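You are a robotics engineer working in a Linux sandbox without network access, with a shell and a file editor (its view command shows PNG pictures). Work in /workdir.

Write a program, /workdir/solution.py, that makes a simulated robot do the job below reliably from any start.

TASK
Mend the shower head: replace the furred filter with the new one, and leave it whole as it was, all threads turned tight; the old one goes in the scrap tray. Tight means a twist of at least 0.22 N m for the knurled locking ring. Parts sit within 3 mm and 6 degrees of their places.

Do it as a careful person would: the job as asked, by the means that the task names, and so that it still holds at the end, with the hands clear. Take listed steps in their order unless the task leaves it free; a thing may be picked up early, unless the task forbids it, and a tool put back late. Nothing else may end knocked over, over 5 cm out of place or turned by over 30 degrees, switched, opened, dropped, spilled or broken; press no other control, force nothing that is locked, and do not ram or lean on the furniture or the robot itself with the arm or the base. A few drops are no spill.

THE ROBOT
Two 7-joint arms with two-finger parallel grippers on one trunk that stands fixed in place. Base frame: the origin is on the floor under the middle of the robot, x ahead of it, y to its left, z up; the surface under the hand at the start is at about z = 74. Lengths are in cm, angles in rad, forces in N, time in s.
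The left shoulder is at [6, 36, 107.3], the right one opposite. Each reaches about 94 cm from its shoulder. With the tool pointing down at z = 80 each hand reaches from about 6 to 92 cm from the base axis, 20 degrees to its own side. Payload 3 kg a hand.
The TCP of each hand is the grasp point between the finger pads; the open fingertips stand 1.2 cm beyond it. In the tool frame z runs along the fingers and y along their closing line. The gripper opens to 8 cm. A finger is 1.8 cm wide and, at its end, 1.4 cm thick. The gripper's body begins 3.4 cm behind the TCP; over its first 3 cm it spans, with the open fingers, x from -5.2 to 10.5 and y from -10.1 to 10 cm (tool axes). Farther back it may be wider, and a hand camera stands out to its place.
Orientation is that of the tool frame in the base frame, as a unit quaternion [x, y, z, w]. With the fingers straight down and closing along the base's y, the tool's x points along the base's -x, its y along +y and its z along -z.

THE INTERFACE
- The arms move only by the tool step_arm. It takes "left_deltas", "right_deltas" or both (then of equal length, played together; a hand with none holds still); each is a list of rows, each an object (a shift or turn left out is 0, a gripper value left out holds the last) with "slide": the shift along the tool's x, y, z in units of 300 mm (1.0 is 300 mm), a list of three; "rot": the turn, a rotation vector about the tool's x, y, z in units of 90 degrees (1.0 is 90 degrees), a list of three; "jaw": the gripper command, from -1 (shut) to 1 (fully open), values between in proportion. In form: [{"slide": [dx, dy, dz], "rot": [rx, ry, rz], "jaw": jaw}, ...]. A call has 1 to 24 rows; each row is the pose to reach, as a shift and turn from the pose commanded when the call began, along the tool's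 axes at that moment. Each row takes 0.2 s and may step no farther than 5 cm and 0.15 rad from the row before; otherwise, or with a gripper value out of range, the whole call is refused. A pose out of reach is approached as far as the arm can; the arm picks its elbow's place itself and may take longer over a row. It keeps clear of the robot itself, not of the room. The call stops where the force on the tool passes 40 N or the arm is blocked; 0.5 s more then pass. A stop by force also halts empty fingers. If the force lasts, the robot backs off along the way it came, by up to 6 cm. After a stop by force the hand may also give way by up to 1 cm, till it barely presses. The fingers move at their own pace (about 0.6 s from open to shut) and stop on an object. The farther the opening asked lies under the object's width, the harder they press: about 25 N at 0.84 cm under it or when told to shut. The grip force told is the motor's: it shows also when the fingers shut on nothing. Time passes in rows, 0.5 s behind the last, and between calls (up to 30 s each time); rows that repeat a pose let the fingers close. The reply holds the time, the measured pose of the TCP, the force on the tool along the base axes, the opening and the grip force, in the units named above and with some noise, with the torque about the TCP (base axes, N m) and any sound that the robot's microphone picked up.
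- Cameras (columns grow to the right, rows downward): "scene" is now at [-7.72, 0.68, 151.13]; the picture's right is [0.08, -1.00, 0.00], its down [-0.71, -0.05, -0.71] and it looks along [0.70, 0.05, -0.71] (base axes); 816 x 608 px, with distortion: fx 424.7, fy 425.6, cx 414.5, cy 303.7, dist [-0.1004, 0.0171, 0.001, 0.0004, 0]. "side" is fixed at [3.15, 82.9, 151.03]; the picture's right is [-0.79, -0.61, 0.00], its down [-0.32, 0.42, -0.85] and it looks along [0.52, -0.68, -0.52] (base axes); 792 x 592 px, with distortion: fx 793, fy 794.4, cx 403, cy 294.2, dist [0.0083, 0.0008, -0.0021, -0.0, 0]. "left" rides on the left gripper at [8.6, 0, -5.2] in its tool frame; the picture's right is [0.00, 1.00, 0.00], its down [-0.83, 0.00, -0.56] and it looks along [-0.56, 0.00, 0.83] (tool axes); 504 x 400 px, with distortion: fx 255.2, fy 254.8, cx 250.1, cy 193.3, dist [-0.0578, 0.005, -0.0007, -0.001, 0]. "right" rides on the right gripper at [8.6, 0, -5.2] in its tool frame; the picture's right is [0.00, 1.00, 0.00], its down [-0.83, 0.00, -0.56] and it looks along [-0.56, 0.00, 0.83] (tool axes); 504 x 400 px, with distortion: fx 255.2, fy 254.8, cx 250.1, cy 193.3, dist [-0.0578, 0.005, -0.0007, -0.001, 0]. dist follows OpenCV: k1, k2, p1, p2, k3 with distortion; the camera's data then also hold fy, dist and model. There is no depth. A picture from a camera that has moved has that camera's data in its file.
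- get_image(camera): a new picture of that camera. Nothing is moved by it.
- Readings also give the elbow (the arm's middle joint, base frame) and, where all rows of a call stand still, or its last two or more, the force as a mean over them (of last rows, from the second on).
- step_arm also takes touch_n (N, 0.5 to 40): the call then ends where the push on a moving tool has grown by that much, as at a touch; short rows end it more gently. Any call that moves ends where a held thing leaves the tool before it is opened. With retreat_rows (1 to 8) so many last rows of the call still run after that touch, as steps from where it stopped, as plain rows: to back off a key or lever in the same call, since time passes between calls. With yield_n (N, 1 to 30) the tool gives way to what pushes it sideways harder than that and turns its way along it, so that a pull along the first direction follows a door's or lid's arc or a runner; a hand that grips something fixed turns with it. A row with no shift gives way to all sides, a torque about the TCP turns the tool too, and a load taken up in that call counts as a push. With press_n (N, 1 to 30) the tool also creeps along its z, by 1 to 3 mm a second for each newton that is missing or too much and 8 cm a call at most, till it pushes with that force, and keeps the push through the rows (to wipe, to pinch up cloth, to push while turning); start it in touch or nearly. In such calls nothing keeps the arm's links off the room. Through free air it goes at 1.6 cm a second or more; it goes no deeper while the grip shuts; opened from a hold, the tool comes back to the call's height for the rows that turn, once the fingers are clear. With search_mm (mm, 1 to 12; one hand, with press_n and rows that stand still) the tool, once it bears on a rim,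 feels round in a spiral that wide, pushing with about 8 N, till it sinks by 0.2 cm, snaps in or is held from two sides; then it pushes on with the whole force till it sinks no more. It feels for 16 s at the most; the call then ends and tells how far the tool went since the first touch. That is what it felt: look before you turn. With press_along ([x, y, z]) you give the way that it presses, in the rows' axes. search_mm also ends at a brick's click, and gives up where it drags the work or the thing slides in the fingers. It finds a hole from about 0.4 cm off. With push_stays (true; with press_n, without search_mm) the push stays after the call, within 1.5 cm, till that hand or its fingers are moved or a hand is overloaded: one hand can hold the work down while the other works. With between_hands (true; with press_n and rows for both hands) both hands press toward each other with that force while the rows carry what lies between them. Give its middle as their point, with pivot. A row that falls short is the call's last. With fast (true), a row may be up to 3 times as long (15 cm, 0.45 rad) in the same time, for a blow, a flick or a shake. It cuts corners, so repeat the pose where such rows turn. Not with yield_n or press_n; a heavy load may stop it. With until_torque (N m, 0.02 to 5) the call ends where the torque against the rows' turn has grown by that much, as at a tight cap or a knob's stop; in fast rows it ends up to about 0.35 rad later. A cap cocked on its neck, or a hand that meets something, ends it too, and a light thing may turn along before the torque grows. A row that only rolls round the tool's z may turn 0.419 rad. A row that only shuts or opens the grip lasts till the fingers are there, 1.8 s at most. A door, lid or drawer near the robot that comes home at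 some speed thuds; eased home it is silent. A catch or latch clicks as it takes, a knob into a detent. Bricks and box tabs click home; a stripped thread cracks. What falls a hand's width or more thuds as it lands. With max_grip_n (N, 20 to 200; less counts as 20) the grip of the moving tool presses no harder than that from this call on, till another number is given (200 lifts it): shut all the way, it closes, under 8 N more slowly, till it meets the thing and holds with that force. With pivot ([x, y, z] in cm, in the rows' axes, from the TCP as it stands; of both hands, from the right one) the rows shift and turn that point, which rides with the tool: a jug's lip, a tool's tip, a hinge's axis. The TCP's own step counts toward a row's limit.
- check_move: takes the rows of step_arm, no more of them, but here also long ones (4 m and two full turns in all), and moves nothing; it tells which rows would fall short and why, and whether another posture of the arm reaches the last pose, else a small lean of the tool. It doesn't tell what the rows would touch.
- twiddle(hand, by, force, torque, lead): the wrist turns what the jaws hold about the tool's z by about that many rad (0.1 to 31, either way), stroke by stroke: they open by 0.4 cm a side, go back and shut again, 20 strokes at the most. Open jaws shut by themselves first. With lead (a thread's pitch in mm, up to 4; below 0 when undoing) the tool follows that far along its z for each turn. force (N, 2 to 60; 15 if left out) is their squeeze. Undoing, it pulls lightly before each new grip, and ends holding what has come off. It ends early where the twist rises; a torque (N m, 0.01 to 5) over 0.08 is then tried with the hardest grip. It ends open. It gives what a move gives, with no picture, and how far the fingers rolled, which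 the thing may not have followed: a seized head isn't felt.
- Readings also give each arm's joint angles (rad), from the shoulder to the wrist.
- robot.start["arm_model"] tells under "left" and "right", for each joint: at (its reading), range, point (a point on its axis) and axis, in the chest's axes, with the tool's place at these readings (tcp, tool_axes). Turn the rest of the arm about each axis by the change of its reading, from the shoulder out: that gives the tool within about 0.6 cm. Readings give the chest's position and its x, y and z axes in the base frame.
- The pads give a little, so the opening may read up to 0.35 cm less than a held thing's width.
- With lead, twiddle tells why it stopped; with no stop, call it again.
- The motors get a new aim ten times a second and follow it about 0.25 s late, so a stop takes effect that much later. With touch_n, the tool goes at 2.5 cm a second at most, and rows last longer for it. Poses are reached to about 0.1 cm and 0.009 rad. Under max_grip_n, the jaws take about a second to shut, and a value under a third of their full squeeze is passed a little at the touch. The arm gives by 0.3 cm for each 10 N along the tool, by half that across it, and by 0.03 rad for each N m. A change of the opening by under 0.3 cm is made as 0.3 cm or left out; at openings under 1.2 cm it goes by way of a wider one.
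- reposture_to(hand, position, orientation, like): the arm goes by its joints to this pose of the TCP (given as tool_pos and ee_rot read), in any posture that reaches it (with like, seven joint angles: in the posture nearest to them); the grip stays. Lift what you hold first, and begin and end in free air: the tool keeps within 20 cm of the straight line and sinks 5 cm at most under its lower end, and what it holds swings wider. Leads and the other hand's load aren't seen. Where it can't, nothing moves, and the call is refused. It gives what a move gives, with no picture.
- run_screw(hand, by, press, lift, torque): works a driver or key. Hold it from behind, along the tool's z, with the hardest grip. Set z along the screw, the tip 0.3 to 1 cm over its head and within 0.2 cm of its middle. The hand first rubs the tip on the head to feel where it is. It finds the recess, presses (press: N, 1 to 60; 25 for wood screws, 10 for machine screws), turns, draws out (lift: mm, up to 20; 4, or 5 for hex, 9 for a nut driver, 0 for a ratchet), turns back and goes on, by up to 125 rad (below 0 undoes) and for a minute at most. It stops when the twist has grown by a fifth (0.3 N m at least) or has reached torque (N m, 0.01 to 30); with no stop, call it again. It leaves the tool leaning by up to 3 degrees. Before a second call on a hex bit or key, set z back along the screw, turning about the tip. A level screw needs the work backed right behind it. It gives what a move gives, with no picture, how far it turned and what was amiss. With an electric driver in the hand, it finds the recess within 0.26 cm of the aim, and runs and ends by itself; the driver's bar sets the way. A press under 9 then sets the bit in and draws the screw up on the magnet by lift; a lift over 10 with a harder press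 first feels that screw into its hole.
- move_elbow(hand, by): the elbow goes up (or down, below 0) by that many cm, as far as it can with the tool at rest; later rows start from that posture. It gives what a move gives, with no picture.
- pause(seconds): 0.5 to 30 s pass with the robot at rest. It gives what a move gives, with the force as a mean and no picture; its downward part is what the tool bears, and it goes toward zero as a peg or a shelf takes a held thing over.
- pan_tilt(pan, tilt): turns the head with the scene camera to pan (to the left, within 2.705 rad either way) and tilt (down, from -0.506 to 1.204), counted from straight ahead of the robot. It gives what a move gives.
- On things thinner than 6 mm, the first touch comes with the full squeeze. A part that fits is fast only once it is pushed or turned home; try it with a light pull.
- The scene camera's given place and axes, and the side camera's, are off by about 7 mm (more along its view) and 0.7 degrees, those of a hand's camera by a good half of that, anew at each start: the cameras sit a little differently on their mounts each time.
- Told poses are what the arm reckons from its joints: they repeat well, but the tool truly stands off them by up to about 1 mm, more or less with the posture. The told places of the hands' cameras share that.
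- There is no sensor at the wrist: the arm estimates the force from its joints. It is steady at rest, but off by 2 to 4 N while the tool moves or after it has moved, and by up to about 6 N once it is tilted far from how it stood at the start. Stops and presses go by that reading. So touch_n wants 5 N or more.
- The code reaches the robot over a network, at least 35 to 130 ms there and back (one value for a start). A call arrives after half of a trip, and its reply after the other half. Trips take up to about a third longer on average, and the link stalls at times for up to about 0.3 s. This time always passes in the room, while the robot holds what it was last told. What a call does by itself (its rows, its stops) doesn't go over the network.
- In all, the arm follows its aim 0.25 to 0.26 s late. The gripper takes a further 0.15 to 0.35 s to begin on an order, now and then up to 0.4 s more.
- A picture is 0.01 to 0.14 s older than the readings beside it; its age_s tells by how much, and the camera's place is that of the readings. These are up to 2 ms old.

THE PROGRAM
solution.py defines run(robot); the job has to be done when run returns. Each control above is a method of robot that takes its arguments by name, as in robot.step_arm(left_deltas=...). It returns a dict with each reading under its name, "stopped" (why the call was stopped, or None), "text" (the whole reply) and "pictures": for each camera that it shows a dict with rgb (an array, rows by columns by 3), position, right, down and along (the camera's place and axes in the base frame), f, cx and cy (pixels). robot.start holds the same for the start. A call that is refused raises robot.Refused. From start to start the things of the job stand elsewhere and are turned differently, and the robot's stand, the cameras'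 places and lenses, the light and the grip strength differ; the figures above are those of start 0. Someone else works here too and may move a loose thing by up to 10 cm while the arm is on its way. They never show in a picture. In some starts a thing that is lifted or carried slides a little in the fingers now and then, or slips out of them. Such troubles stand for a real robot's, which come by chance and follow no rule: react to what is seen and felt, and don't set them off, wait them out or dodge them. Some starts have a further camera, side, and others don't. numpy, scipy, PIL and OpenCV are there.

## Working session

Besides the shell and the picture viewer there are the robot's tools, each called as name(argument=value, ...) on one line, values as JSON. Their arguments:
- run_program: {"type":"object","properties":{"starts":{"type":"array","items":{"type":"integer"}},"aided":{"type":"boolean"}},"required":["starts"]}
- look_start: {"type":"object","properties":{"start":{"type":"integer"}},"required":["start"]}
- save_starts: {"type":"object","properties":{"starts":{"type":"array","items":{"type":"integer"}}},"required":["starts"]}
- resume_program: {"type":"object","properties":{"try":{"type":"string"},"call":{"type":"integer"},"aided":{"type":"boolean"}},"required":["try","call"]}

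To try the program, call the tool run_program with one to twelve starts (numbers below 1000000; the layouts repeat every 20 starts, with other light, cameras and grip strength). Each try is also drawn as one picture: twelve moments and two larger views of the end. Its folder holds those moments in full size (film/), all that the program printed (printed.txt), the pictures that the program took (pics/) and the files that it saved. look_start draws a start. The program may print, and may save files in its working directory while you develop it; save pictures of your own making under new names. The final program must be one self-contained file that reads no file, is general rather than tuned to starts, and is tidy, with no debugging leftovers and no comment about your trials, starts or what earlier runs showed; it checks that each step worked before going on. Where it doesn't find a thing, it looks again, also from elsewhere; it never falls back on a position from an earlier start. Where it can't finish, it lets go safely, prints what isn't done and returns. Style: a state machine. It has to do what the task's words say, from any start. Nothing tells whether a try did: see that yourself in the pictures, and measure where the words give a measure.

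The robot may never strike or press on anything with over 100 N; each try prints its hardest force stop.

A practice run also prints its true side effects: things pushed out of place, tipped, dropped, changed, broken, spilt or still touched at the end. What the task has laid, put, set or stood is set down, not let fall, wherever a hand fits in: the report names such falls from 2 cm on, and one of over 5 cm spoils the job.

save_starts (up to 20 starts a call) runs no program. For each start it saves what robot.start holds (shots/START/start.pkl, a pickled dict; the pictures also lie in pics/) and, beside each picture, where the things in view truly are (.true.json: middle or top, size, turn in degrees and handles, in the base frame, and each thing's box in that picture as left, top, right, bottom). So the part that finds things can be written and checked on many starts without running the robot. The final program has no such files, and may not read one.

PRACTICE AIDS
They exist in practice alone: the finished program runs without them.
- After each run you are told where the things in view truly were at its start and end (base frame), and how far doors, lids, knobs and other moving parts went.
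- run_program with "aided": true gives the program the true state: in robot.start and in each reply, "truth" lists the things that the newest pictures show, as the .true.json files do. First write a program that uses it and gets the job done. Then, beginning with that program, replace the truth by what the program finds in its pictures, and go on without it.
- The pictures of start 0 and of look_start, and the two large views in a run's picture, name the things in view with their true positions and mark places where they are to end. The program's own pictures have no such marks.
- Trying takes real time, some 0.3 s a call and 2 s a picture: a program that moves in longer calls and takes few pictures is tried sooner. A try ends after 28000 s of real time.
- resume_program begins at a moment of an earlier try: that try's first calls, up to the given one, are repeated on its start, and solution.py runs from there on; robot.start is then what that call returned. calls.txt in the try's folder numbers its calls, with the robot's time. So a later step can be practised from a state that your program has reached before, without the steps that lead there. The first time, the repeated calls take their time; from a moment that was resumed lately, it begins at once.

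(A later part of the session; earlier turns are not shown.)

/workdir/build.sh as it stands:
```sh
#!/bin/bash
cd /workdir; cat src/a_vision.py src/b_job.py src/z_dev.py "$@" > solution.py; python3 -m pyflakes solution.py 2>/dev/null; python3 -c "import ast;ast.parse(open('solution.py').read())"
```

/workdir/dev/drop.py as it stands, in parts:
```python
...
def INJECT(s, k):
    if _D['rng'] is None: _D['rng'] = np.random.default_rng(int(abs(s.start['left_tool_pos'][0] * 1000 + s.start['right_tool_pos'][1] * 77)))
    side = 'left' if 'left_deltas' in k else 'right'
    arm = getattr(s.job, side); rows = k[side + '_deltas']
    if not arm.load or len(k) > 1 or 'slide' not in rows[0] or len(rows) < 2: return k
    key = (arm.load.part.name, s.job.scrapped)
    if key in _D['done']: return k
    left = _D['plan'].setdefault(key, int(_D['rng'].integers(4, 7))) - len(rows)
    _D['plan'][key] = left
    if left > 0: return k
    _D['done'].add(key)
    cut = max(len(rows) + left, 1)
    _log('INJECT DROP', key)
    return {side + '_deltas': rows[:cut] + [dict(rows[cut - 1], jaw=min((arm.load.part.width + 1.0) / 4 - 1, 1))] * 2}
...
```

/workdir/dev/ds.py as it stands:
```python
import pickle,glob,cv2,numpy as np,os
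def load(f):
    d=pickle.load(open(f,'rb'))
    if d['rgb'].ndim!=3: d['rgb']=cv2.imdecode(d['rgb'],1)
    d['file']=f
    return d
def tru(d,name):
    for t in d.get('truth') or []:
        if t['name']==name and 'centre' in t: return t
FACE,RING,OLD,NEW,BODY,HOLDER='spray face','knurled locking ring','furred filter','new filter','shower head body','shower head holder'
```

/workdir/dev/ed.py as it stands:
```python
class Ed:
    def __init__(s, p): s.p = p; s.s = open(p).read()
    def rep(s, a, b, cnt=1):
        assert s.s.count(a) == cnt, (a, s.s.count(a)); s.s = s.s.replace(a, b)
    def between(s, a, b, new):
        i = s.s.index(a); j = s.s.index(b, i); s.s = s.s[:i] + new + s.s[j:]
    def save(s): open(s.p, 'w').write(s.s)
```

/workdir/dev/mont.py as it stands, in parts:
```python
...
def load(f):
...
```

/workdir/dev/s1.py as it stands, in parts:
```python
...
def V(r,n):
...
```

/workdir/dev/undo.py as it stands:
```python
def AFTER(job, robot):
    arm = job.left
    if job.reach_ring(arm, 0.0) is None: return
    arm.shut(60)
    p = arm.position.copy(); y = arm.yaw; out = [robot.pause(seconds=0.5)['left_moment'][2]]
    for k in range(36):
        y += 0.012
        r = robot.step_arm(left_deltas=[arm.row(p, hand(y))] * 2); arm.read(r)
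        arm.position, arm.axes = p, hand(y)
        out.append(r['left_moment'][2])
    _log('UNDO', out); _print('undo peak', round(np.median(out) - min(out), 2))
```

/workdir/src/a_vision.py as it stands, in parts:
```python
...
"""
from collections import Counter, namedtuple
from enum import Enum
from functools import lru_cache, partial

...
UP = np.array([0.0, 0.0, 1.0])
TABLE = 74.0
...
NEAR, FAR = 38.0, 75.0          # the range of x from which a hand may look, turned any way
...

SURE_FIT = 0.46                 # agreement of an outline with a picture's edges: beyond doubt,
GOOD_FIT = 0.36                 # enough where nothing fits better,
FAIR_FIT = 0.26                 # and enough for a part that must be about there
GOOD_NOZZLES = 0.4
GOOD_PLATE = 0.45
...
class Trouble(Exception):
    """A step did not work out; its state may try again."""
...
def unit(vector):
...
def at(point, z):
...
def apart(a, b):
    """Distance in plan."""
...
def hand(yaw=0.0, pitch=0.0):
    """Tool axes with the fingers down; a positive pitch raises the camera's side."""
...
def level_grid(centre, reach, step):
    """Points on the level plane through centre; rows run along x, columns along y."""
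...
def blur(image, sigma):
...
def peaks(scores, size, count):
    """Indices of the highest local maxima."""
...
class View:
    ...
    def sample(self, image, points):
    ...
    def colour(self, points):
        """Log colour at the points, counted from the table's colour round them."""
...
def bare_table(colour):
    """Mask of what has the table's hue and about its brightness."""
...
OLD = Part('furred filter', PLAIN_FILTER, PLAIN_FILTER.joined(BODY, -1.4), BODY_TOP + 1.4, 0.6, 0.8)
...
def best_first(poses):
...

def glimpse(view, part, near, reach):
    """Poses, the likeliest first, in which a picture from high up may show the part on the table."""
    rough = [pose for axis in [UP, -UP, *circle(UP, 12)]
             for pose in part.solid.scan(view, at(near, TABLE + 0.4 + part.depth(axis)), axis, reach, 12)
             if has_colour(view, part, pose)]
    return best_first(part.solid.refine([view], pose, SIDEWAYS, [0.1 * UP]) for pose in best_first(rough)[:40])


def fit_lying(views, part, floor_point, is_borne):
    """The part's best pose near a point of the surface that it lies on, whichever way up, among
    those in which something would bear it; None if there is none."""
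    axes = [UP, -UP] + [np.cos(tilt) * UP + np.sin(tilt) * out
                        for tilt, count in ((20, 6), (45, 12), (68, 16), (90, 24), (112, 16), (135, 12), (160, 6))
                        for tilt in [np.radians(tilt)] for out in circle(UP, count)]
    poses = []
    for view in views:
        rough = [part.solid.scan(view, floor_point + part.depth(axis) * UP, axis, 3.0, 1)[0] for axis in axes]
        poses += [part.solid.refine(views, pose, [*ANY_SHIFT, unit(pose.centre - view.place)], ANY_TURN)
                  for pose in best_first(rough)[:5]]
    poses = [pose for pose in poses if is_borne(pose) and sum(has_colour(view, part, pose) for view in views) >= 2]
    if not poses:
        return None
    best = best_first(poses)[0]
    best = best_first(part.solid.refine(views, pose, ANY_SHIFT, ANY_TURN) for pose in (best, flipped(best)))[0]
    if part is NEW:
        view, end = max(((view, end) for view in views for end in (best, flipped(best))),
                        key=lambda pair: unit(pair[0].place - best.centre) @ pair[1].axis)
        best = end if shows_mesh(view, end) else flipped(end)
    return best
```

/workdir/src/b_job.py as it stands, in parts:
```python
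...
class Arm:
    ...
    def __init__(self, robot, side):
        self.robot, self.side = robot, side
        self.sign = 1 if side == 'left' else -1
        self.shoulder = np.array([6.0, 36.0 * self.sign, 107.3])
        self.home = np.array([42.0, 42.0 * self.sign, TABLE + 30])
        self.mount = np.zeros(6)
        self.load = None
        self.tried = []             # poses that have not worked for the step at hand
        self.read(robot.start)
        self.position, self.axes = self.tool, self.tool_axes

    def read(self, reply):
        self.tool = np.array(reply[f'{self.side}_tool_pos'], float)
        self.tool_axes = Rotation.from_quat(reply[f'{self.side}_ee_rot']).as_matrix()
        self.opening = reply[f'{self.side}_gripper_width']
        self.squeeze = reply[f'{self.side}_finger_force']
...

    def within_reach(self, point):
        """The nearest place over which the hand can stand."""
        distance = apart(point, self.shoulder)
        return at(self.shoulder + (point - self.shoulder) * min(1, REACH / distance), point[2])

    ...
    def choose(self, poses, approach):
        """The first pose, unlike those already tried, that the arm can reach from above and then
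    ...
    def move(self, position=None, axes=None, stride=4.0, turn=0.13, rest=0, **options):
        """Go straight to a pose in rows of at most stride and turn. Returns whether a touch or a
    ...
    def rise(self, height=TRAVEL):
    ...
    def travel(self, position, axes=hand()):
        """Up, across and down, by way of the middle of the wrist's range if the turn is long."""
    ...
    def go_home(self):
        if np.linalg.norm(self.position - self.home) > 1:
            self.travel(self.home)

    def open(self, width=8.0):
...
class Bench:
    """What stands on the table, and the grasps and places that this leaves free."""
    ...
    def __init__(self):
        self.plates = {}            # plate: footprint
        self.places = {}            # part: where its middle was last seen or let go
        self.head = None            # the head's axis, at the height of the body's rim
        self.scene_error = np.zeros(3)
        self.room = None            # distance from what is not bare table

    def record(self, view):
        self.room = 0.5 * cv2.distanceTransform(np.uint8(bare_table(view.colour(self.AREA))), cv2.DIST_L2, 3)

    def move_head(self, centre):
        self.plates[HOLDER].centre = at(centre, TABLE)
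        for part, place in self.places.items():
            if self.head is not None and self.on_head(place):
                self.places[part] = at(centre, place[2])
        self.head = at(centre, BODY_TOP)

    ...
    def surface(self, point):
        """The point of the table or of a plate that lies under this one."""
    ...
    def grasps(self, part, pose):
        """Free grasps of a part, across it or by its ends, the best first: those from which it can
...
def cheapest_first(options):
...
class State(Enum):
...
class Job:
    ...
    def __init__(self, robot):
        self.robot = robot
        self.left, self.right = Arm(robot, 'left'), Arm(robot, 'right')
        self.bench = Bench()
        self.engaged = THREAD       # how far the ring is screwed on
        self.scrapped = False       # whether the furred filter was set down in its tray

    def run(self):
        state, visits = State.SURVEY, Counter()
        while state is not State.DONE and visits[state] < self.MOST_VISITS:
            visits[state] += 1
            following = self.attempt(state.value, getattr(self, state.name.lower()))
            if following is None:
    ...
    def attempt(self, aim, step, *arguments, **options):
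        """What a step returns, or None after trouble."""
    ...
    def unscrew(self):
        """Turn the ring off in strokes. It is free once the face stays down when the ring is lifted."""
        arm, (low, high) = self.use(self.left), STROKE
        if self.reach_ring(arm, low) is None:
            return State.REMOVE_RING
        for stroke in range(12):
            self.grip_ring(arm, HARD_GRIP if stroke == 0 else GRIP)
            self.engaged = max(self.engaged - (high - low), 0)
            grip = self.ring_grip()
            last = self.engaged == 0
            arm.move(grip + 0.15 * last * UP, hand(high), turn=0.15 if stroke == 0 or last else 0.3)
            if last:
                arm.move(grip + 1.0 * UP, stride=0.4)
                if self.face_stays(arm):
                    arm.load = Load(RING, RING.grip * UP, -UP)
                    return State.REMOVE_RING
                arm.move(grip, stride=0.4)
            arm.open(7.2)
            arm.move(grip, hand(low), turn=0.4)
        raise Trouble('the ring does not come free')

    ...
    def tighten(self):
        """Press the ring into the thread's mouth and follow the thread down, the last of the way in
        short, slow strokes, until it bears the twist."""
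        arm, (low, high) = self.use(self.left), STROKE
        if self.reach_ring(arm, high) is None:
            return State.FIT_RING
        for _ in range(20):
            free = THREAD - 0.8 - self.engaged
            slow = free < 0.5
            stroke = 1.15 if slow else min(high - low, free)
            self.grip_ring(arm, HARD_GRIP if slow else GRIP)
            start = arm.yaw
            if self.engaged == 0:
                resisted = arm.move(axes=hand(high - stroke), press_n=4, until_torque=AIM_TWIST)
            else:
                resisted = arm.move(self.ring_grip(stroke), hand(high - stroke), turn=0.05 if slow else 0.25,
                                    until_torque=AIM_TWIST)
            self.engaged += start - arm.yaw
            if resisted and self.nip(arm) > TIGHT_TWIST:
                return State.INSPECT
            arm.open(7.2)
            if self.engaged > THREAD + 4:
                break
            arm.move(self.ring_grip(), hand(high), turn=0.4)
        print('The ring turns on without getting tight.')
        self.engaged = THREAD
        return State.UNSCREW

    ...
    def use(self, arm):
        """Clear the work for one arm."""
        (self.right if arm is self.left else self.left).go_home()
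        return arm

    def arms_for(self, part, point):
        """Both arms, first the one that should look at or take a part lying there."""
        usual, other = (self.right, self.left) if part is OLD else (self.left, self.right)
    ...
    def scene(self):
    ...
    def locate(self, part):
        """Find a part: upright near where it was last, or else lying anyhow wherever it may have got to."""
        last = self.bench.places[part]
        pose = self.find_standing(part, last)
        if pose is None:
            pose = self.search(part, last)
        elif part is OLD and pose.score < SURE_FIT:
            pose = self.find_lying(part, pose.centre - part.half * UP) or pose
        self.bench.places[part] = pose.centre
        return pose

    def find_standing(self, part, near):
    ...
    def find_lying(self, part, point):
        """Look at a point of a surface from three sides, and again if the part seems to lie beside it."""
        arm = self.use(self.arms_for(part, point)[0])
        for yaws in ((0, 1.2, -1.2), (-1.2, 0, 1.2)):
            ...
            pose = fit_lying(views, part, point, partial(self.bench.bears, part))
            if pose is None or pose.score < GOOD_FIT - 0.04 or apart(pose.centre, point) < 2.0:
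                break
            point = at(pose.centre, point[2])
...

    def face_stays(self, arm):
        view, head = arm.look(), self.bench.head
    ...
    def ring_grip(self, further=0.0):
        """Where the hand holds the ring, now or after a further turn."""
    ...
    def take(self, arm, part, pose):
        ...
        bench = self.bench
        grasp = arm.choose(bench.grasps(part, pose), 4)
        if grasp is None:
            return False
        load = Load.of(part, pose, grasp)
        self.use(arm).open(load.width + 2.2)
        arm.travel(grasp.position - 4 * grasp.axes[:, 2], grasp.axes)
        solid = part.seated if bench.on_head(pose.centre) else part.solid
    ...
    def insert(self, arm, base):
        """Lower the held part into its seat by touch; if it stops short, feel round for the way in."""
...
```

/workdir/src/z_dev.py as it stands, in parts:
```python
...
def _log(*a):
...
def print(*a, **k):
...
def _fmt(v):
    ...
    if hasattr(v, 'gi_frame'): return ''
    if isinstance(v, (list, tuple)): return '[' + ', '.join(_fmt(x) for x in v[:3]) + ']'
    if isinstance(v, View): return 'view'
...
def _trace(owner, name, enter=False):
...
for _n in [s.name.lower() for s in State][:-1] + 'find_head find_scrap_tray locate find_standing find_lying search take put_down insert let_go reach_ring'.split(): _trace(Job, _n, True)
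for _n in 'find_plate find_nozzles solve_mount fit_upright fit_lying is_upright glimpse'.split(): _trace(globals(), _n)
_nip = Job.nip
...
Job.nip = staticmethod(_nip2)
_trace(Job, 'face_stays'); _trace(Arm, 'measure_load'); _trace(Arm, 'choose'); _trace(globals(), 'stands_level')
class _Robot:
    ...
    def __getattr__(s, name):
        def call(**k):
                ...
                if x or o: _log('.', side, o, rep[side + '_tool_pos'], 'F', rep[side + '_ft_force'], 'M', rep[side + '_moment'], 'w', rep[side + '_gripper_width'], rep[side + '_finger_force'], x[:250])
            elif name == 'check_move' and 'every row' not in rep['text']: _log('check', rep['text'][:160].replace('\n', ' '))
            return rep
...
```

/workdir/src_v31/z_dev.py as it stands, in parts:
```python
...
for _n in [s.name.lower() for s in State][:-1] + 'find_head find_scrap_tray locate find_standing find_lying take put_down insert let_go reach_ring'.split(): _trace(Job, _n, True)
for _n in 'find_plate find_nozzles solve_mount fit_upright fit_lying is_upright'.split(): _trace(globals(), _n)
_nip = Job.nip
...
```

```bash
cd /workdir && grep -H "pic [0-9]* scene" runs/0[2-3]*/log.txt | awk -F: '{print $1}' | uniq -c | sort -rn | head; cat dev/s1.py | head -30; cat dev/m.py; ls runs/034_start35 | head -5; ls runs/034_start35/film | head -20
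```

```text
      5 runs/032_start35/log.txt
      3 runs/031_start33/log.txt
      3 runs/026_start18/log.txt
      3 runs/025_start8/log.txt
      2 runs/032_start38/log.txt
      2 runs/032_start37/log.txt
      2 runs/032_start36/log.txt
      1 runs/034_start43/log.txt
      1 runs/034_start42/log.txt
      1 runs/034_start41/log.txt
import sys; sys.path.insert(0,'dev')
import pickle,glob,time,numpy as np
from ds import load,tru
exec(open('src/a_vision.py').read()); exec(open('src/b_job.py').read())
np.set_printoptions(precision=2,suppress=True,linewidth=200)
PARTS={p.name:p for p in (OLD,NEW,FACE,RING)}
def V(r,n):
    d=load(f'{r}/{n:03d}.pkl'); return View(d,d['mount'])
def samples(pat='runs/03[3-9]_*'):
    for r in sorted(glob.glob(pat)):
        try: S=pickle.load(open(r+'/samples.pkl','rb'))
        except FileNotFoundError: continue
        for s in S:
            s['run']=r; b=s['bench']=Bench(); b.head=s['head']
            b.plates={p:Footprint(p,*s['plates'][p.name]) for p in (HOLDER,SPARES,SCRAP)}
            b.places={PARTS[k]:v for k,v in s['places'].items()}
            yield s
if __name__=='__main__':
  for s in samples():
    part=PARTS[s['part']]; c=np.array(s['truth']['centre']); t=np.radians(s['truth']['tilt'])
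    views=[V(s['run'],n) for n in s['close']]
    best=max((part.solid.refine(views,Pose(c,np.cos(t)*UP+np.sin(t)*o,0),ANY_SHIFT/2,ANY_TURN) for o in circle(UP,16 if .2<t<3 else 1)),key=lambda p:p.score)
    per=[part.solid.refine([v],best,ANY_SHIFT/100).score for v in views]
    wide=[part.solid.refine([V(s['run'],n)],best,ANY_SHIFT).score for n in s['wide']]
    out=circle(unit(views[0].place-c),24); col=views[0].colour(c+np.vstack([.4*out,.8*out,1.2*out]))
    print(s['run'][9:],part.name[:6],s['truth']['tilt'],round(best.score,2),np.array(per),'wide',np.array(wide),'err',best.centre-c,'G-B',np.percentile(col@[0,1,-1],[50,85]),'R-G',np.percentile(col@[1,-1,0],[50]))
# m.py cols run:pic ...   -> dev/a.png
import sys; sys.path.insert(0,'dev')
import cv2,numpy as np
from ds import load
def sheet(items,cols,draw=None,scale=1.0):
    ims=[]
    for it in items:
        r,n=it.split(':'); d=load(f'runs/{r}/{int(n):03d}.pkl'); im=np.ascontiguousarray(d['rgb'][...,::-1])
        im=cv2.resize(im,(int(504*scale),int(400*scale)),interpolation=cv2.INTER_AREA)
        cv2.putText(im,it,(4,14),0,0.45,(0,255,255),1); ims.append(im)
    while len(ims)%cols: ims.append(ims[0]*0)
    cv2.imwrite('dev/a.png',np.vstack([np.hstack(ims[i:i+cols]) for i in range(0,len(ims),cols)]))
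if __name__=='__main__': sheet(sys.argv[3:],int(sys.argv[1]),scale=float(sys.argv[2]))
001.pkl
002.pkl
003.pkl
004.pkl
005.pkl
00_0s.png
01_49s.png
02_106s.png
03_186s.png
04_329s.png
05_549s.png
06_905s.png
07_1202s.png
08_1505s.png
09_1777s.png
10_2201s.png
11_2578s.png
```

```bash
cd /workdir && grep "pic [0-9]* scene" runs/032_start35/log.txt runs/031_start33/log.txt runs/026_start18/log.txt runs/025_start8/log.txt runs/032_start3[678]/log.txt | cut -c1-260
```

```text
runs/032_start35/log.txt:   6.1 #4    pic 1 scene body [54.6, -4.7, 79.2] t0 | new [63.2, 16.2, 75.8] t0 | face [54.6, -4.7, 83.7] t0 | ring [54.6, -4.7, 81.9] t0
runs/032_start35/log.txt: 295.2 #195      pic 42 scene body [54.6, -4.7, 79.2] t0 | new [62.2, 37.3, 75.4] t180 | face [41.9, -13.0, 75.7] t0 | ring [41.9, 4.5, 74.8] t0 | fur [68.4, -45.1, 75.5] t90
runs/032_start35/log.txt: 337.9 #216      pic 50 scene body [54.6, -4.7, 79.2] t0 | new [62.2, 37.3, 75.4] t180 | face [41.9, -13.0, 75.7] t0 | ring [41.9, 4.5, 74.8] t0 | fur [68.4, -45.1, 75.5] t90
runs/032_start35/log.txt: 409.6 #249      pic 64 scene body [54.6, -4.7, 79.2] t0 | new [62.2, 37.3, 75.4] t180 | face [41.9, -13.0, 75.7] t0 | ring [41.9, 4.5, 74.8] t0 | fur [68.4, -45.1, 75.5] t90
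runs/032_start35/log.txt: 548.2 #320      pic 91 scene body [54.6, -4.7, 79.2] t0 | new [62.2, 37.3, 75.4] t180 | face [41.9, -13.0, 75.7] t0 | ring [41.9, 4.5, 74.8] t0 | fur [68.4, -45.1, 75.5] t90
runs/031_start33/log.txt:   5.2 #4    pic 1 scene body [53.3, -6.9, 79.2] t0 | new [60.6, 18.7, 75.8] t0 | face [53.3, -6.9, 83.7] t0 | ring [53.3, -6.9, 81.9] t0
runs/031_start33/log.txt: 268.6 #201      pic 46 scene body [53.2, -6.9, 79.2] t0 | new [59.3, 20.9, 75.9] t90 | face [34.1, -12.0, 75.7] t0 | ring [37.2, -0.3, 74.8] t0 | fur [68.8, -29.6, 75.8] t0
runs/031_start33/log.txt: 463.4 #354      pic 89 scene body [53.2, -6.9, 79.2] t0 | new [29.3, 9.6, 75.5] t90 | face [34.1, -12.0, 75.7] t0 | ring [37.2, -0.3, 74.8] t0 | fur [68.8, -29.6, 75.8] t0
runs/026_start18/log.txt:   4.7 #4    pic 1 scene body [77.8, 1.8, 79.2] t0 | new [69.5, 24.3, 75.8] t0 | face [77.8, 1.8, 83.7] t0 | ring [77.8, 1.8, 81.9] t0
runs/026_start18/log.txt: 284.2 #206            pic 40 scene body [77.8, 1.8, 79.2] t0 | new [77.7, 1.8, 83.4] t0 | face [77.8, 1.9, 83.7] t0 | ring [77.8, 1.8, 82.5] t0 | fur [68.1, -17.0, 75.8] t0
runs/026_start18/log.txt: 305.8 #224            pic 46 scene body [77.8, 1.8, 79.2] t0 | new [77.7, 1.8, 83.4] t0 | face [77.8, 1.9, 83.7] t0 | ring [77.8, 1.8, 82.5] t0 | fur [68.1, -17.0, 75.8] t0
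runs/025_start8/log.txt:   6.3 #4    pic 1 scene body [56.8, -13.3, 79.2] t0 | new [59.8, 13.7, 75.8] t0 | face [56.8, -13.3, 83.7] t0 | ring [56.8, -13.3, 81.9] t0
runs/025_start8/log.txt: 328.1 #228      pic 53 scene body [56.8, -13.3, 79.2] t0 | new [56.8, -13.3, 83.4] t0 | face [56.8, -13.3, 83.7] t0 | ring [56.8, -13.3, 82.5] t0 | fur [60.3, -36.8, 75.8] t0
runs/025_start8/log.txt: 432.7 #285      pic 76 scene body [56.8, -13.3, 79.2] t0 | new [56.8, -13.3, 83.4] t0 | face [56.8, -13.3, 83.7] t0 | ring [56.8, -13.3, 82.5] t0 | fur [60.3, -36.8, 75.8] t0
runs/032_start36/log.txt:   4.7 #4    pic 1 scene body [58.2, -6.3, 79.2] t0 | new [63.0, 27.4, 75.8] t0 | face [58.2, -6.3, 83.7] t0 | ring [58.2, -6.3, 81.9] t0
runs/032_start36/log.txt: 210.0 #145      pic 29 scene body [58.2, -6.3, 79.2] t0 | new [63.0, 27.4, 75.8] t0 | face [40.8, -11.6, 75.7] t0 | ring [40.2, 2.0, 74.8] t0 | fur [56.4, -20.8, 75.9] t90
runs/032_start37/log.txt:   5.8 #4    pic 1 scene body [69.4, -3.0, 79.2] t0 | new [63.6, 26.3, 75.8] t0 | face [69.4, -3.0, 83.7] t0 | ring [69.4, -3.0, 81.9] t0
runs/032_start37/log.txt: 206.4 #130      pic 30 scene 
runs/032_start38/log.txt:   4.8 #4    pic 1 scene body [77.8, 1.8, 79.2] t0 | new [69.5, 24.4, 75.8] t0 | face [77.8, 1.8, 83.7] t0 | ring [77.8, 1.8, 81.9] t0
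runs/032_start38/log.txt: 293.9 #211      pic 38 scene body [77.8, 1.9, 79.2] t0 | new [69.5, 24.4, 75.8] t0 | face [56.5, 11.1, 75.7] t0 | ring [48.9, 2.9, 74.8] t0 | fur [65.0, 9.9, 75.4] t0
```

```bash
cd /workdir && cat > dev/d1.py <<'E'
exec(open('dev/s1.py').read().split("if __name__")[0])
cases=[('032_start35',1,42),('031_start33',1,89),('032_start38',1,38),('032_start36',1,29),('025_start8',1,53),('032_start37',1,30)]
G=level_grid(np.array([58.,0,TABLE+1]),50,0.25)[60:340]
ims=[]
for r,a,b in cases:
    va,vb=V('runs/'+r,a),V('runs/'+r,b)
    A,B=va.sample(va.light,G),vb.sample(vb.light,G)
    d=B-A; d-=np.median(d,(0,1))
    D=np.abs(blur(d,1.0)).max(2)
    im=np.uint8(np.clip(np.exp(B)-14,0,255))[::-1,::-1,::-1]
    ims.append(np.hstack([im,cv2.cvtColor(np.uint8(np.clip(D*600,0,255))[::-1,::-1],cv2.COLOR_GRAY2BGR)]))
cv2.imwrite('dev/a.png',np.vstack([np.hstack(ims[i:i+2]) for i in (0,2,4)]))
E
python3 dev/d1.py
```

```text
(no output)
```

View /workdir/dev/a.png

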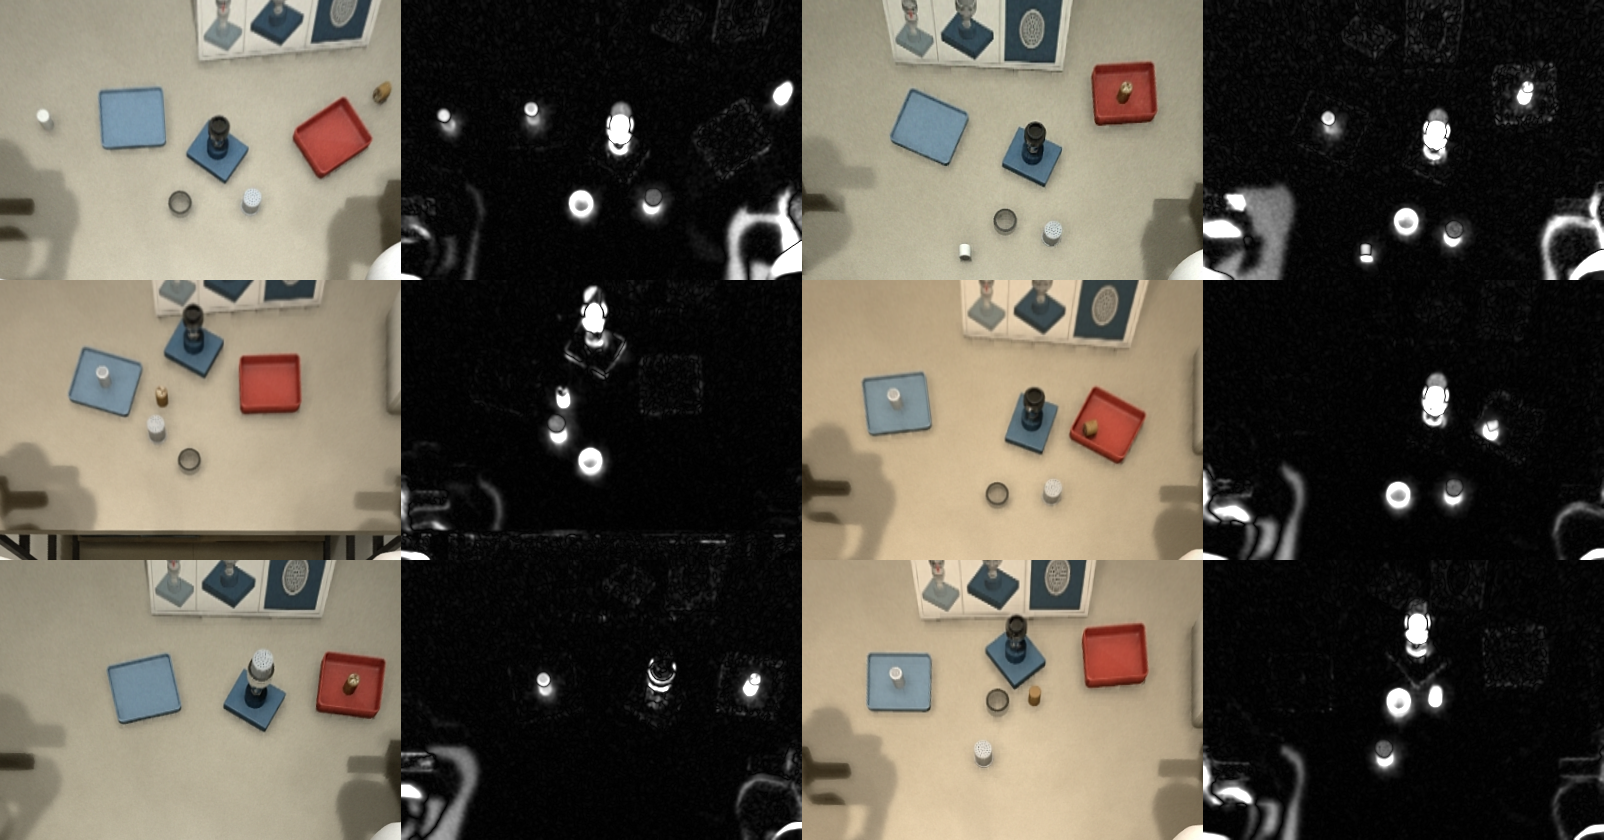

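```bash
cd /workdir && rm -rf src_v34 && cp -r src src_v34 && cat > dev/e1.py <<'E'
import sys; sys.path.insert(0,'dev')
from ed import Ed
v=Ed('src/a_vision.py')
v.between("def glimpse(", "def fit_lying(", "")
v.rep("from collections import Counter, namedtuple\n", "from collections import Counter, namedtuple\nfrom contextlib import suppress\n")
v.between("SURE_FIT = ", "GOOD_NOZZLES", """SURE_FIT = 0.42                 # agreement of an outline with a picture's edges: beyond doubt,
GOOD_FIT = 0.36                 # enough for a part where it is expected,
POOR_FIT = 0.30                 # enough where nothing fits better,
FAIR_FIT = 0.26                 # and enough for a part that must be about there
""")
v.save()
j=Ed('src/b_job.py')
j.rep("""        self.position, self.axes = self.tool, self.tool_axes

    def read(self, reply):
""","""        self.position, self.axes = self.tool, self.tool_axes
        self.first_joints = self.joints

    def read(self, reply):
        self.joints = np.array(reply[f'{self.side}_joint angles'], float)
""")
j.rep("""    def within_reach(self, point):""","""    def is_wound_up(self):
        \"\"\"Whether wide turns of the empty hand have left the shoulder far from its first posture.\"\"\"
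        return self.load is None and np.abs(self.joints - self.first_joints)[[0, 2]].max() > 1.4

    def within_reach(self, point):""")
j.rep("""        if np.linalg.norm(self.position - self.home) > 1:
            self.travel(self.home)
""","""        if self.is_wound_up():
            with suppress(Trouble):
                self.rise(self.home[2])
            self.read(self.robot.reposture_to(hand=self.side, position=list(self.home), orientation=[0, 1, 0, 0],
                                              like=list(self.first_joints)))
            self.position, self.axes = self.tool, self.tool_axes
        elif np.linalg.norm(self.position - self.home) > 1:
            self.travel(self.home)
""")
j.rep("""        self.room = None            # distance from what is not bare table

    def record(self, view):
        self.room = 0.5 * cv2.distanceTransform(np.uint8(bare_table(view.colour(self.AREA))), cv2.DIST_L2, 3)
""","""        self.first_view = None      # the scene camera's, before anything was moved
        self.room = None            # distance from what is not bare table

    def record(self, view):
        self.first_view = view
        self.room = 0.5 * cv2.distanceTransform(np.uint8(bare_table(view.colour(self.AREA))), cv2.DIST_L2, 3)

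    def changes(self, view):
        \"\"\"Places at which the scene camera now shows a patch about a part's size that it did not at first.\"\"\"
        grid = self.AREA + 1.5 * UP
        changed = np.float32(np.abs(blur(view.colour(grid) - self.first_view.colour(grid), 0.7)).max(2) > 0.1)
        patches = blur(changed, 2.0) - blur(changed, 7.0)
        places = [self.AREA[index] - self.scene_error for index in peaks(patches, 9, 20) if patches[index] > 0.3]
        return [place for place in places if NEAR - 14 < place[0] < FAR + 12]

    def suspects(self, part, view):
        \"\"\"Points of surfaces on which a lost part may lie, the likeliest first: where it was last,
        where the scene has changed, and where the head hides the table.\"\"\"
        last, away = self.places[part], unit(at(self.head - view.place, 0))
        hidden = [self.head + distance * away for distance in (4.5, 10.0)]
        known = hidden + [place for other, place in self.places.items() if other is not part]
        changes = [place for place in self.changes(view) if min(apart(place, known)) > 3.5]
        points = [self.surface(point) for point in sorted(changes, key=partial(apart, last))[:5] + hidden]
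        if apart(last, self.head) < 4:
            return [self.head + 1.0 * UP] + points
        return points + [self.surface(last)]
""")
j.rep("""        self.scrapped = False       # whether the furred filter was set down in its tray

    def run(self):
        state, visits = State.SURVEY, Counter()
        while state is not State.DONE and visits[state] < self.MOST_VISITS:
""","""        self.scrapped = False       # whether the furred filter was set down in its tray
        self.vain_searches = 0

    def run(self):
        state, visits = State.SURVEY, Counter()
        while state is not State.DONE and visits[state] < self.MOST_VISITS and self.vain_searches < 3:
""")
j.rep("""            self.engaged = max(self.engaged - (high - low), 0)
            grip = self.ring_grip()
            last = self.engaged == 0
            arm.move(grip + 0.15 * last * UP, hand(high), turn=0.15 if stroke == 0 or last else 0.3)
""","""            if self.engaged == 0:
                arm.move(self.ring_grip() + pull)
            self.engaged = max(self.engaged - (high - low), 0)
            grip, last = self.ring_grip(), self.engaged == 0
            arm.move(grip + last * pull, hand(high), turn=0.15 if stroke == 0 or last else 0.3)
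""")
j.rep("""            return State.REMOVE_RING
        for stroke in range(12):
""","""            return State.REMOVE_RING
        pull = 0.2 * UP             # keeps it from jamming in the thread's mouth
        for stroke in range(12):
""")
j.rep("""        (self.right if arm is self.left else self.left).go_home()
        return arm
""","""        (self.right if arm is self.left else self.left).go_home()
        if arm.is_wound_up():
            arm.go_home()
        return arm
""")
j.between("        last = self.bench.places[part]\n        pose = self.find_standing", "        elif part is OLD and", """        pose = self.find_standing(part, self.bench.places[part])
        if pose is None:
            pose = self.search(part)
""")
j.between("            if pose is None or pose.score < GOOD_FIT - 0.04", "    def face_stays", '''            if pose is None or pose.score < FAIR_FIT or apart(pose.centre, point) < 2.0:
                break
            point = at(pose.centre, point[2])
        return pose if pose and pose.score > POOR_FIT else None

    def search(self, part):
        """The best fit wherever a part may have got to."""
        print(f'Searching for the {part.name}.')
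        poses = []
        for point in self.bench.suspects(part, self.scene()):
            poses += filter(None, [self.attempt('look closely', self.find_lying, part, point)])
            if poses and poses[-1].score > SURE_FIT:
                break
        if not poses:
            self.vain_searches += 1
            raise Trouble(f'the {part.name} is nowhere to be seen')
        return best_first(poses)[0]

''')
j.rep("""        grasp = arm.choose(bench.grasps(part, pose), 4)
""","""        grasp = self.use(arm).choose(bench.grasps(part, pose), 4)
""")
j.rep("        self.use(arm).open(load.width + 2.2)\n","        arm.open(load.width + 2.2)\n")
j.save()
z=Ed('src/z_dev.py')
z.rep(" is_upright glimpse'"," is_upright'")
z.rep("_trace(Job, 'face_stays');","_trace(Bench, 'suspects'); _trace(Job, 'face_stays');")
z.rep("for x in v[:3])","for x in v[:8 if len(v) and isinstance(v[0], np.ndarray) else 3])")
z.rep("            elif name == 'check_move'","            elif name == 'reposture_to': _log('REPOSTURE', k['hand'], rep[k['hand'] + '_tool_pos'], rep[k['hand'] + '_joint angles'], rep['stopped'])\n            elif name == 'check_move'")
z.save()
E
python3 dev/e1.py && grep -n "SURE_FIT\|POOR_FIT\|GOOD_FIT\|FAIR_FIT" src/*.py && cat > dev/d2.py <<'E'
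exec(open('dev/s1.py').read().split("if __name__")[0])
cases=[('032_start35',1,42),('031_start33',1,46),('031_start33',1,89),('032_start38',1,38),('032_start36',1,29),('025_start8',1,53),('032_start37',1,30),('026_start18',1,40)]
for r,a,b in cases:
    va,vb=V('runs/'+r,a),V('runs/'+r,b); B=Bench(); B.record(va); t0=time.time()
    print(r,[tuple(p[:2]) for p in np.round(B.changes(vb),1).tolist()],round(time.time()-t0,2))
    print('    ',[(t['name'][:8],t['centre'][:2]) for t in load(f'runs/{r}/{b:03d}.pkl')['truth'] or [] if t['name'].split()[-1] in('filter','face','ring','body')])
E
python3 dev/d2.py
```

```text
src/a_vision.py:40:SURE_FIT = 0.42                 # agreement of an outline with a picture's edges: beyond doubt,
src/a_vision.py:41:GOOD_FIT = 0.36                 # enough for a part where it is expected,
src/a_vision.py:42:POOR_FIT = 0.30                 # enough where nothing fits better,
src/a_vision.py:43:FAIR_FIT = 0.26                 # and enough for a part that must be about there
src/a_vision.py:431:    if pose.score < GOOD_FIT:
src/a_vision.py:456:        found, good = fit_upright(view, top.seated, at(near, top.seat), reach)[0], GOOD_FIT
src/b_job.py:181:        if pose.score < FAIR_FIT:
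src/b_job.py:586:        elif part is OLD and pose.score < SURE_FIT:
src/b_job.py:625:            if pose is None or pose.score < FAIR_FIT or apart(pose.centre, point) < 2.0:
src/b_job.py:628:        return pose if pose and pose.score > POOR_FIT else None
src/b_job.py:636:            if poses and poses[-1].score > SURE_FIT:
src/b_job.py:659:        return pose.centre[2] if pose.score > FAIR_FIT else None
src/b_job.py:698:        if close.score < FAIR_FIT:
032_start35 [(62.5, 16.5), (61.0, 38.0), (68.0, -44.5), (40.0, -13.0), (37.0, 47.5), (43.0, 5.5), (39.5, 4.5), (64.5, -5.0), (55.0, -4.5), (38.0, -35.0), (24.5, 55.0), (43.0, -45.5)] 0.02
     [('shower h', [54.6, -4.7]), ('new filt', [62.2, 37.3]), ('spray fa', [41.9, -13.0]), ('knurled ', [41.9, 4.5]), ('furred f', [68.4, -45.1])]
031_start33 [(68.0, -30.0), (32.5, -12.0), (60.0, 20.0), (38.5, -1.0), (35.5, -0.5), (43.5, 30.5), (63.0, -8.5), (36.5, -37.5), (42.5, -47.5), (24.5, -43.0), (54.0, -9.0), (35.5, 43.5), (33.0, 30.5), (45.5, 54.0), (57.0, -7.0), (37.0, -47.0)] 0.02
     [('shower h', [53.2, -6.9]), ('new filt', [59.3, 20.9]), ('spray fa', [34.1, -12.0]), ('knurled ', [37.2, -0.3]), ('furred f', [68.8, -29.6])]
031_start33 [(68.0, -30.0), (60.5, 18.0), (32.5, -12.0), (28.0, 9.0), (38.5, -0.5), (35.5, -0.5), (63.0, -8.5), (36.5, -38.0), (53.5, -8.5), (42.5, -47.5), (42.5, 42.0), (26.0, -45.5), (45.5, 54.5), (37.0, -47.0), (44.0, 30.5)] 0.02
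     [('shower h', [53.2, -6.9]), ('new filt', [29.3, 9.6]), ('spray fa', [34.1, -12.0]), ('knurled ', [37.2, -0.3]), ('furred f', [68.8, -29.6])]
032_start38 [(62.5, 9.5), (53.0, 10.5), (45.5, 2.0), (38.0, 49.0), (31.5, 41.0), (77.0, 0.0), (84.5, 1.5), (25.0, 55.0), (36.5, 25.5), (39.5, 27.0), (73.0, 7.5)] 0.02
     [('shower h', [77.8, 1.9]), ('new filt', [69.5, 24.4]), ('spray fa', [56.5, 11.1]), ('knurled ', [48.9, 2.9]), ('furred f', [65.0, 9.9])]
032_start36 [(55.0, -21.5), (37.5, -12.5), (42.5, 27.0), (43.0, 50.0), (40.0, 2.0), (37.0, 0.5), (67.0, -8.5), (57.5, -8.5), (40.5, -50.5), (35.5, -42.5), (35.0, 41.5)] 0.02
     [('shower h', [58.2, -6.3]), ('new filt', [63.0, 27.4]), ('spray fa', [40.8, -11.6]), ('knurled ', [40.2, 2.0]), ('furred f', [56.4, -20.8])]
025_start8 [(60.5, 14.0), (60.0, -37.0), (35.0, 49.0), (43.5, 35.0), (61.0, -13.0), (27.0, -51.5), (41.0, 44.0), (26.0, -47.5), (36.0, -36.0), (31.0, 41.5), (42.0, -46.5)] 0.02
     [('shower h', [56.8, -13.3]), ('new filt', [56.8, -13.3]), ('spray fa', [56.8, -13.3]), ('knurled ', [56.8, -13.3]), ('furred f', [60.3, -36.8])]
032_start37 [(58.0, -8.0), (42.0, 4.5), (41.0, 49.5), (45.0, 5.0), (43.5, 27.5), (25.0, -46.5), (58.0, 2.0), (54.5, 1.0), (70.0, -4.5), (77.5, -3.5), (34.5, 40.5), (30.5, 27.0)] 0.02
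     []
026_start18 [(67.0, -16.5), (69.0, 24.0), (32.5, -39.0), (33.0, 42.5), (26.0, 48.5), (81.5, 2.5), (40.0, -49.5), (26.0, -44.5), (41.0, 50.0), (33.0, -48.5), (27.0, -52.0), (27.0, 55.0)] 0.02
     [('shower h', [77.8, 1.8]), ('new filt', [77.7, 1.8]), ('spray fa', [77.8, 1.9]), ('knurled ', [77.8, 1.8]), ('furred f', [68.1, -17.0])]
```

```bash
cd /workdir && cat > dev/d3.py <<'E'
exec(open('dev/s1.py').read().split("if __name__")[0])
cases=[('032_start35',1,42),('031_start33',1,46),('031_start33',1,89),('032_start38',1,38),('032_start36',1,29),('025_start8',1,53),('026_start18',1,40)]
for r,a,b in cases:
    va,vb=V('runs/'+r,a),V('runs/'+r,b); A=Bench.AREA
    grid=A+1.5*UP
    T=[(t['name'][:3],t['centre']) for t in load(f'runs/{r}/{b:03d}.pkl')['truth'] or [] if t['name'].split()[-1] in('filter','face','ring','body')]
    changed=np.float32(np.abs(blur(vb.colour(grid)-va.colour(grid),0.7)).max(2)>0.1)
    rho=np.linalg.norm(level_grid(np.zeros(3),7,.5),axis=-1); ring=np.float32((rho>4.5)&(rho<7)); ring/=ring.sum()
    P=blur(changed,3.0)-2*cv2.filter2D(changed,-1,ring)
    print(r,' '.join(f"{A[i][0]:.0f},{A[i][1]:.0f}:{P[i]:.2f}{''.join('*'+n for n,c in T if apart(c,A[i])<4)}" for i in peaks(P,11,20) if P[i]>0.1))
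E
python3 dev/d3.py
```

```text
032_start35 42,5:0.96*knu 41,-12:0.87*spr 68,-45:0.86*fur 63,17:0.81 62,38:0.73*new 58,-4:0.58*sho 62,-4:0.57 36,46:0.57 37,-34:0.55 5,49:0.36 24,-34:0.35 23,48:0.33 9,27:0.32 24,32:0.29 12,-32:0.26 14,37:0.26 24,55:0.26 6,35:0.12
031_start33 37,-1:0.95*knu 60,20:0.89*new 34,-12:0.83*spr 69,-30:0.81*fur 5,24:0.63 61,-8:0.61 42,30:0.57 56,-8:0.56*sho 37,-39:0.48 35,44:0.45 44,55:0.35 25,-36:0.30 24,32:0.29 26,-45:0.29 28,-50:0.22 39,-48:0.22 6,35:0.20 43,-48:0.19 24,53:0.13 44,38:0.13
031_start33 37,-0:0.95*knu 34,-12:0.84*spr 68,-30:0.81*fur 61,18:0.79 28,9:0.60*new 60,-8:0.58 56,-8:0.56*sho 5,24:0.55 35,45:0.47 36,-38:0.46 24,34:0.42 43,55:0.42 25,-36:0.32 43,40:0.30 26,-45:0.28 28,-50:0.21 38,-48:0.21 43,-48:0.19 42,30:0.14
032_start38 47,2:0.95*knu 54,10:0.77*spr 5,24:0.73 12,30:0.62 63,9:0.54*fur 84,2:0.50 38,50:0.48 79,2:0.46*sho 23,44:0.44 32,42:0.34 38,26:0.29 24,54:0.26 10,42:0.20 72,8:0.16 29,10:0.14 5,36:0.11
032_start36 38,1:0.96*knu 38,-12:0.85*spr 55,-22:0.81*fur 60,-8:0.57*sho 64,-8:0.57 5,24:0.53 42,27:0.53 42,50:0.52 20,44:0.48 35,42:0.45 24,-47:0.37 42,-50:0.36 36,-42:0.35 22,29:0.33 10,-42:0.33 14,32:0.31 20,-42:0.30 24,55:0.30 26,-55:0.30 5,34:0.26
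025_start8 60,-37:0.82*fur 60,14:0.80 5,26:0.77 34,48:0.60 42,34:0.51 5,55:0.50 60,-14:0.49*sho*new*spr*knu 10,-46:0.45 28,-50:0.36 24,-43:0.32 36,-36:0.29 14,-38:0.22 19,34:0.19 26,40:0.19 44,-47:0.18 42,44:0.15 9,-34:0.14
026_start18 68,-16:0.81*fur 70,24:0.79 33,-40:0.57 14,30:0.56 82,2:0.54 34,43:0.53 41,-50:0.45 26,48:0.42 24,44:0.41 40,50:0.40 6,24:0.35 12,-40:0.35 25,-44:0.35 5,34:0.33 10,50:0.32 13,42:0.28 35,-48:0.26 5,-32:0.21 27,-54:0.19
```

```bash
cd /workdir && cat > dev/e2.py <<'E'
import sys; sys.path.insert(0,'dev')
from ed import Ed
j=Ed('src/b_job.py')
j.between("    def changes(self, view):","    def move_head",'''    def changes(self, view, near):
        """Places within reach at which the scene camera shows a lone patch that it did not at first,
        the clearest and nearest first."""
        grid = self.AREA + 1.5 * UP
        changed = np.float32(np.abs(blur(view.colour(grid) - self.first_view.colour(grid), 0.7)).max(2) > 0.1)
        around = np.float32(np.abs(apart(level_grid(np.zeros(3), 7, 0.5), np.zeros(3)) - 5.75) < 1.25)
        patches = blur(changed, 3.0) - 2 * cv2.filter2D(changed, -1, around / around.sum())
        places = self.AREA - self.scene_error
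        return cheapest_first((apart(places[index], near) - 60 * patches[index], places[index])
                              for index in peaks(patches, 11, 20)
                              if patches[index] > 0.25 and NEAR - 14 < places[index][0] < FAR + 12)

    def suspects(self, part, view):
        """Points of surfaces on which a lost part may lie: where it was last, where the scene has
        changed, and where the head hides the table."""
        last, away = self.places[part], unit(at(self.head - view.place, 0))
        hidden = [self.head + distance * away for distance in (4.5, 10.0)]
        known = [self.head, *hidden, *(place for other, place in self.places.items() if other is not part)]
        changes = [place for place in self.changes(view, last) if apart(place, known).min() > 3.5]
        points = [self.surface(point) for point in changes[:5] + hidden]
        return [self.head + 1.0 * UP] + points if apart(last, self.head) < 4 else points + [self.surface(last)]

''')
j.save()
E
python3 dev/e2.py && sed -i 's/integers(4, 7)/integers(3, 5)/' dev/drop.py && ./build.sh dev/undo.py && python3 -c "
exec(open('solution.py').read().split('# ================= dev')[0])
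print('ok')"
```

```text
ok
```

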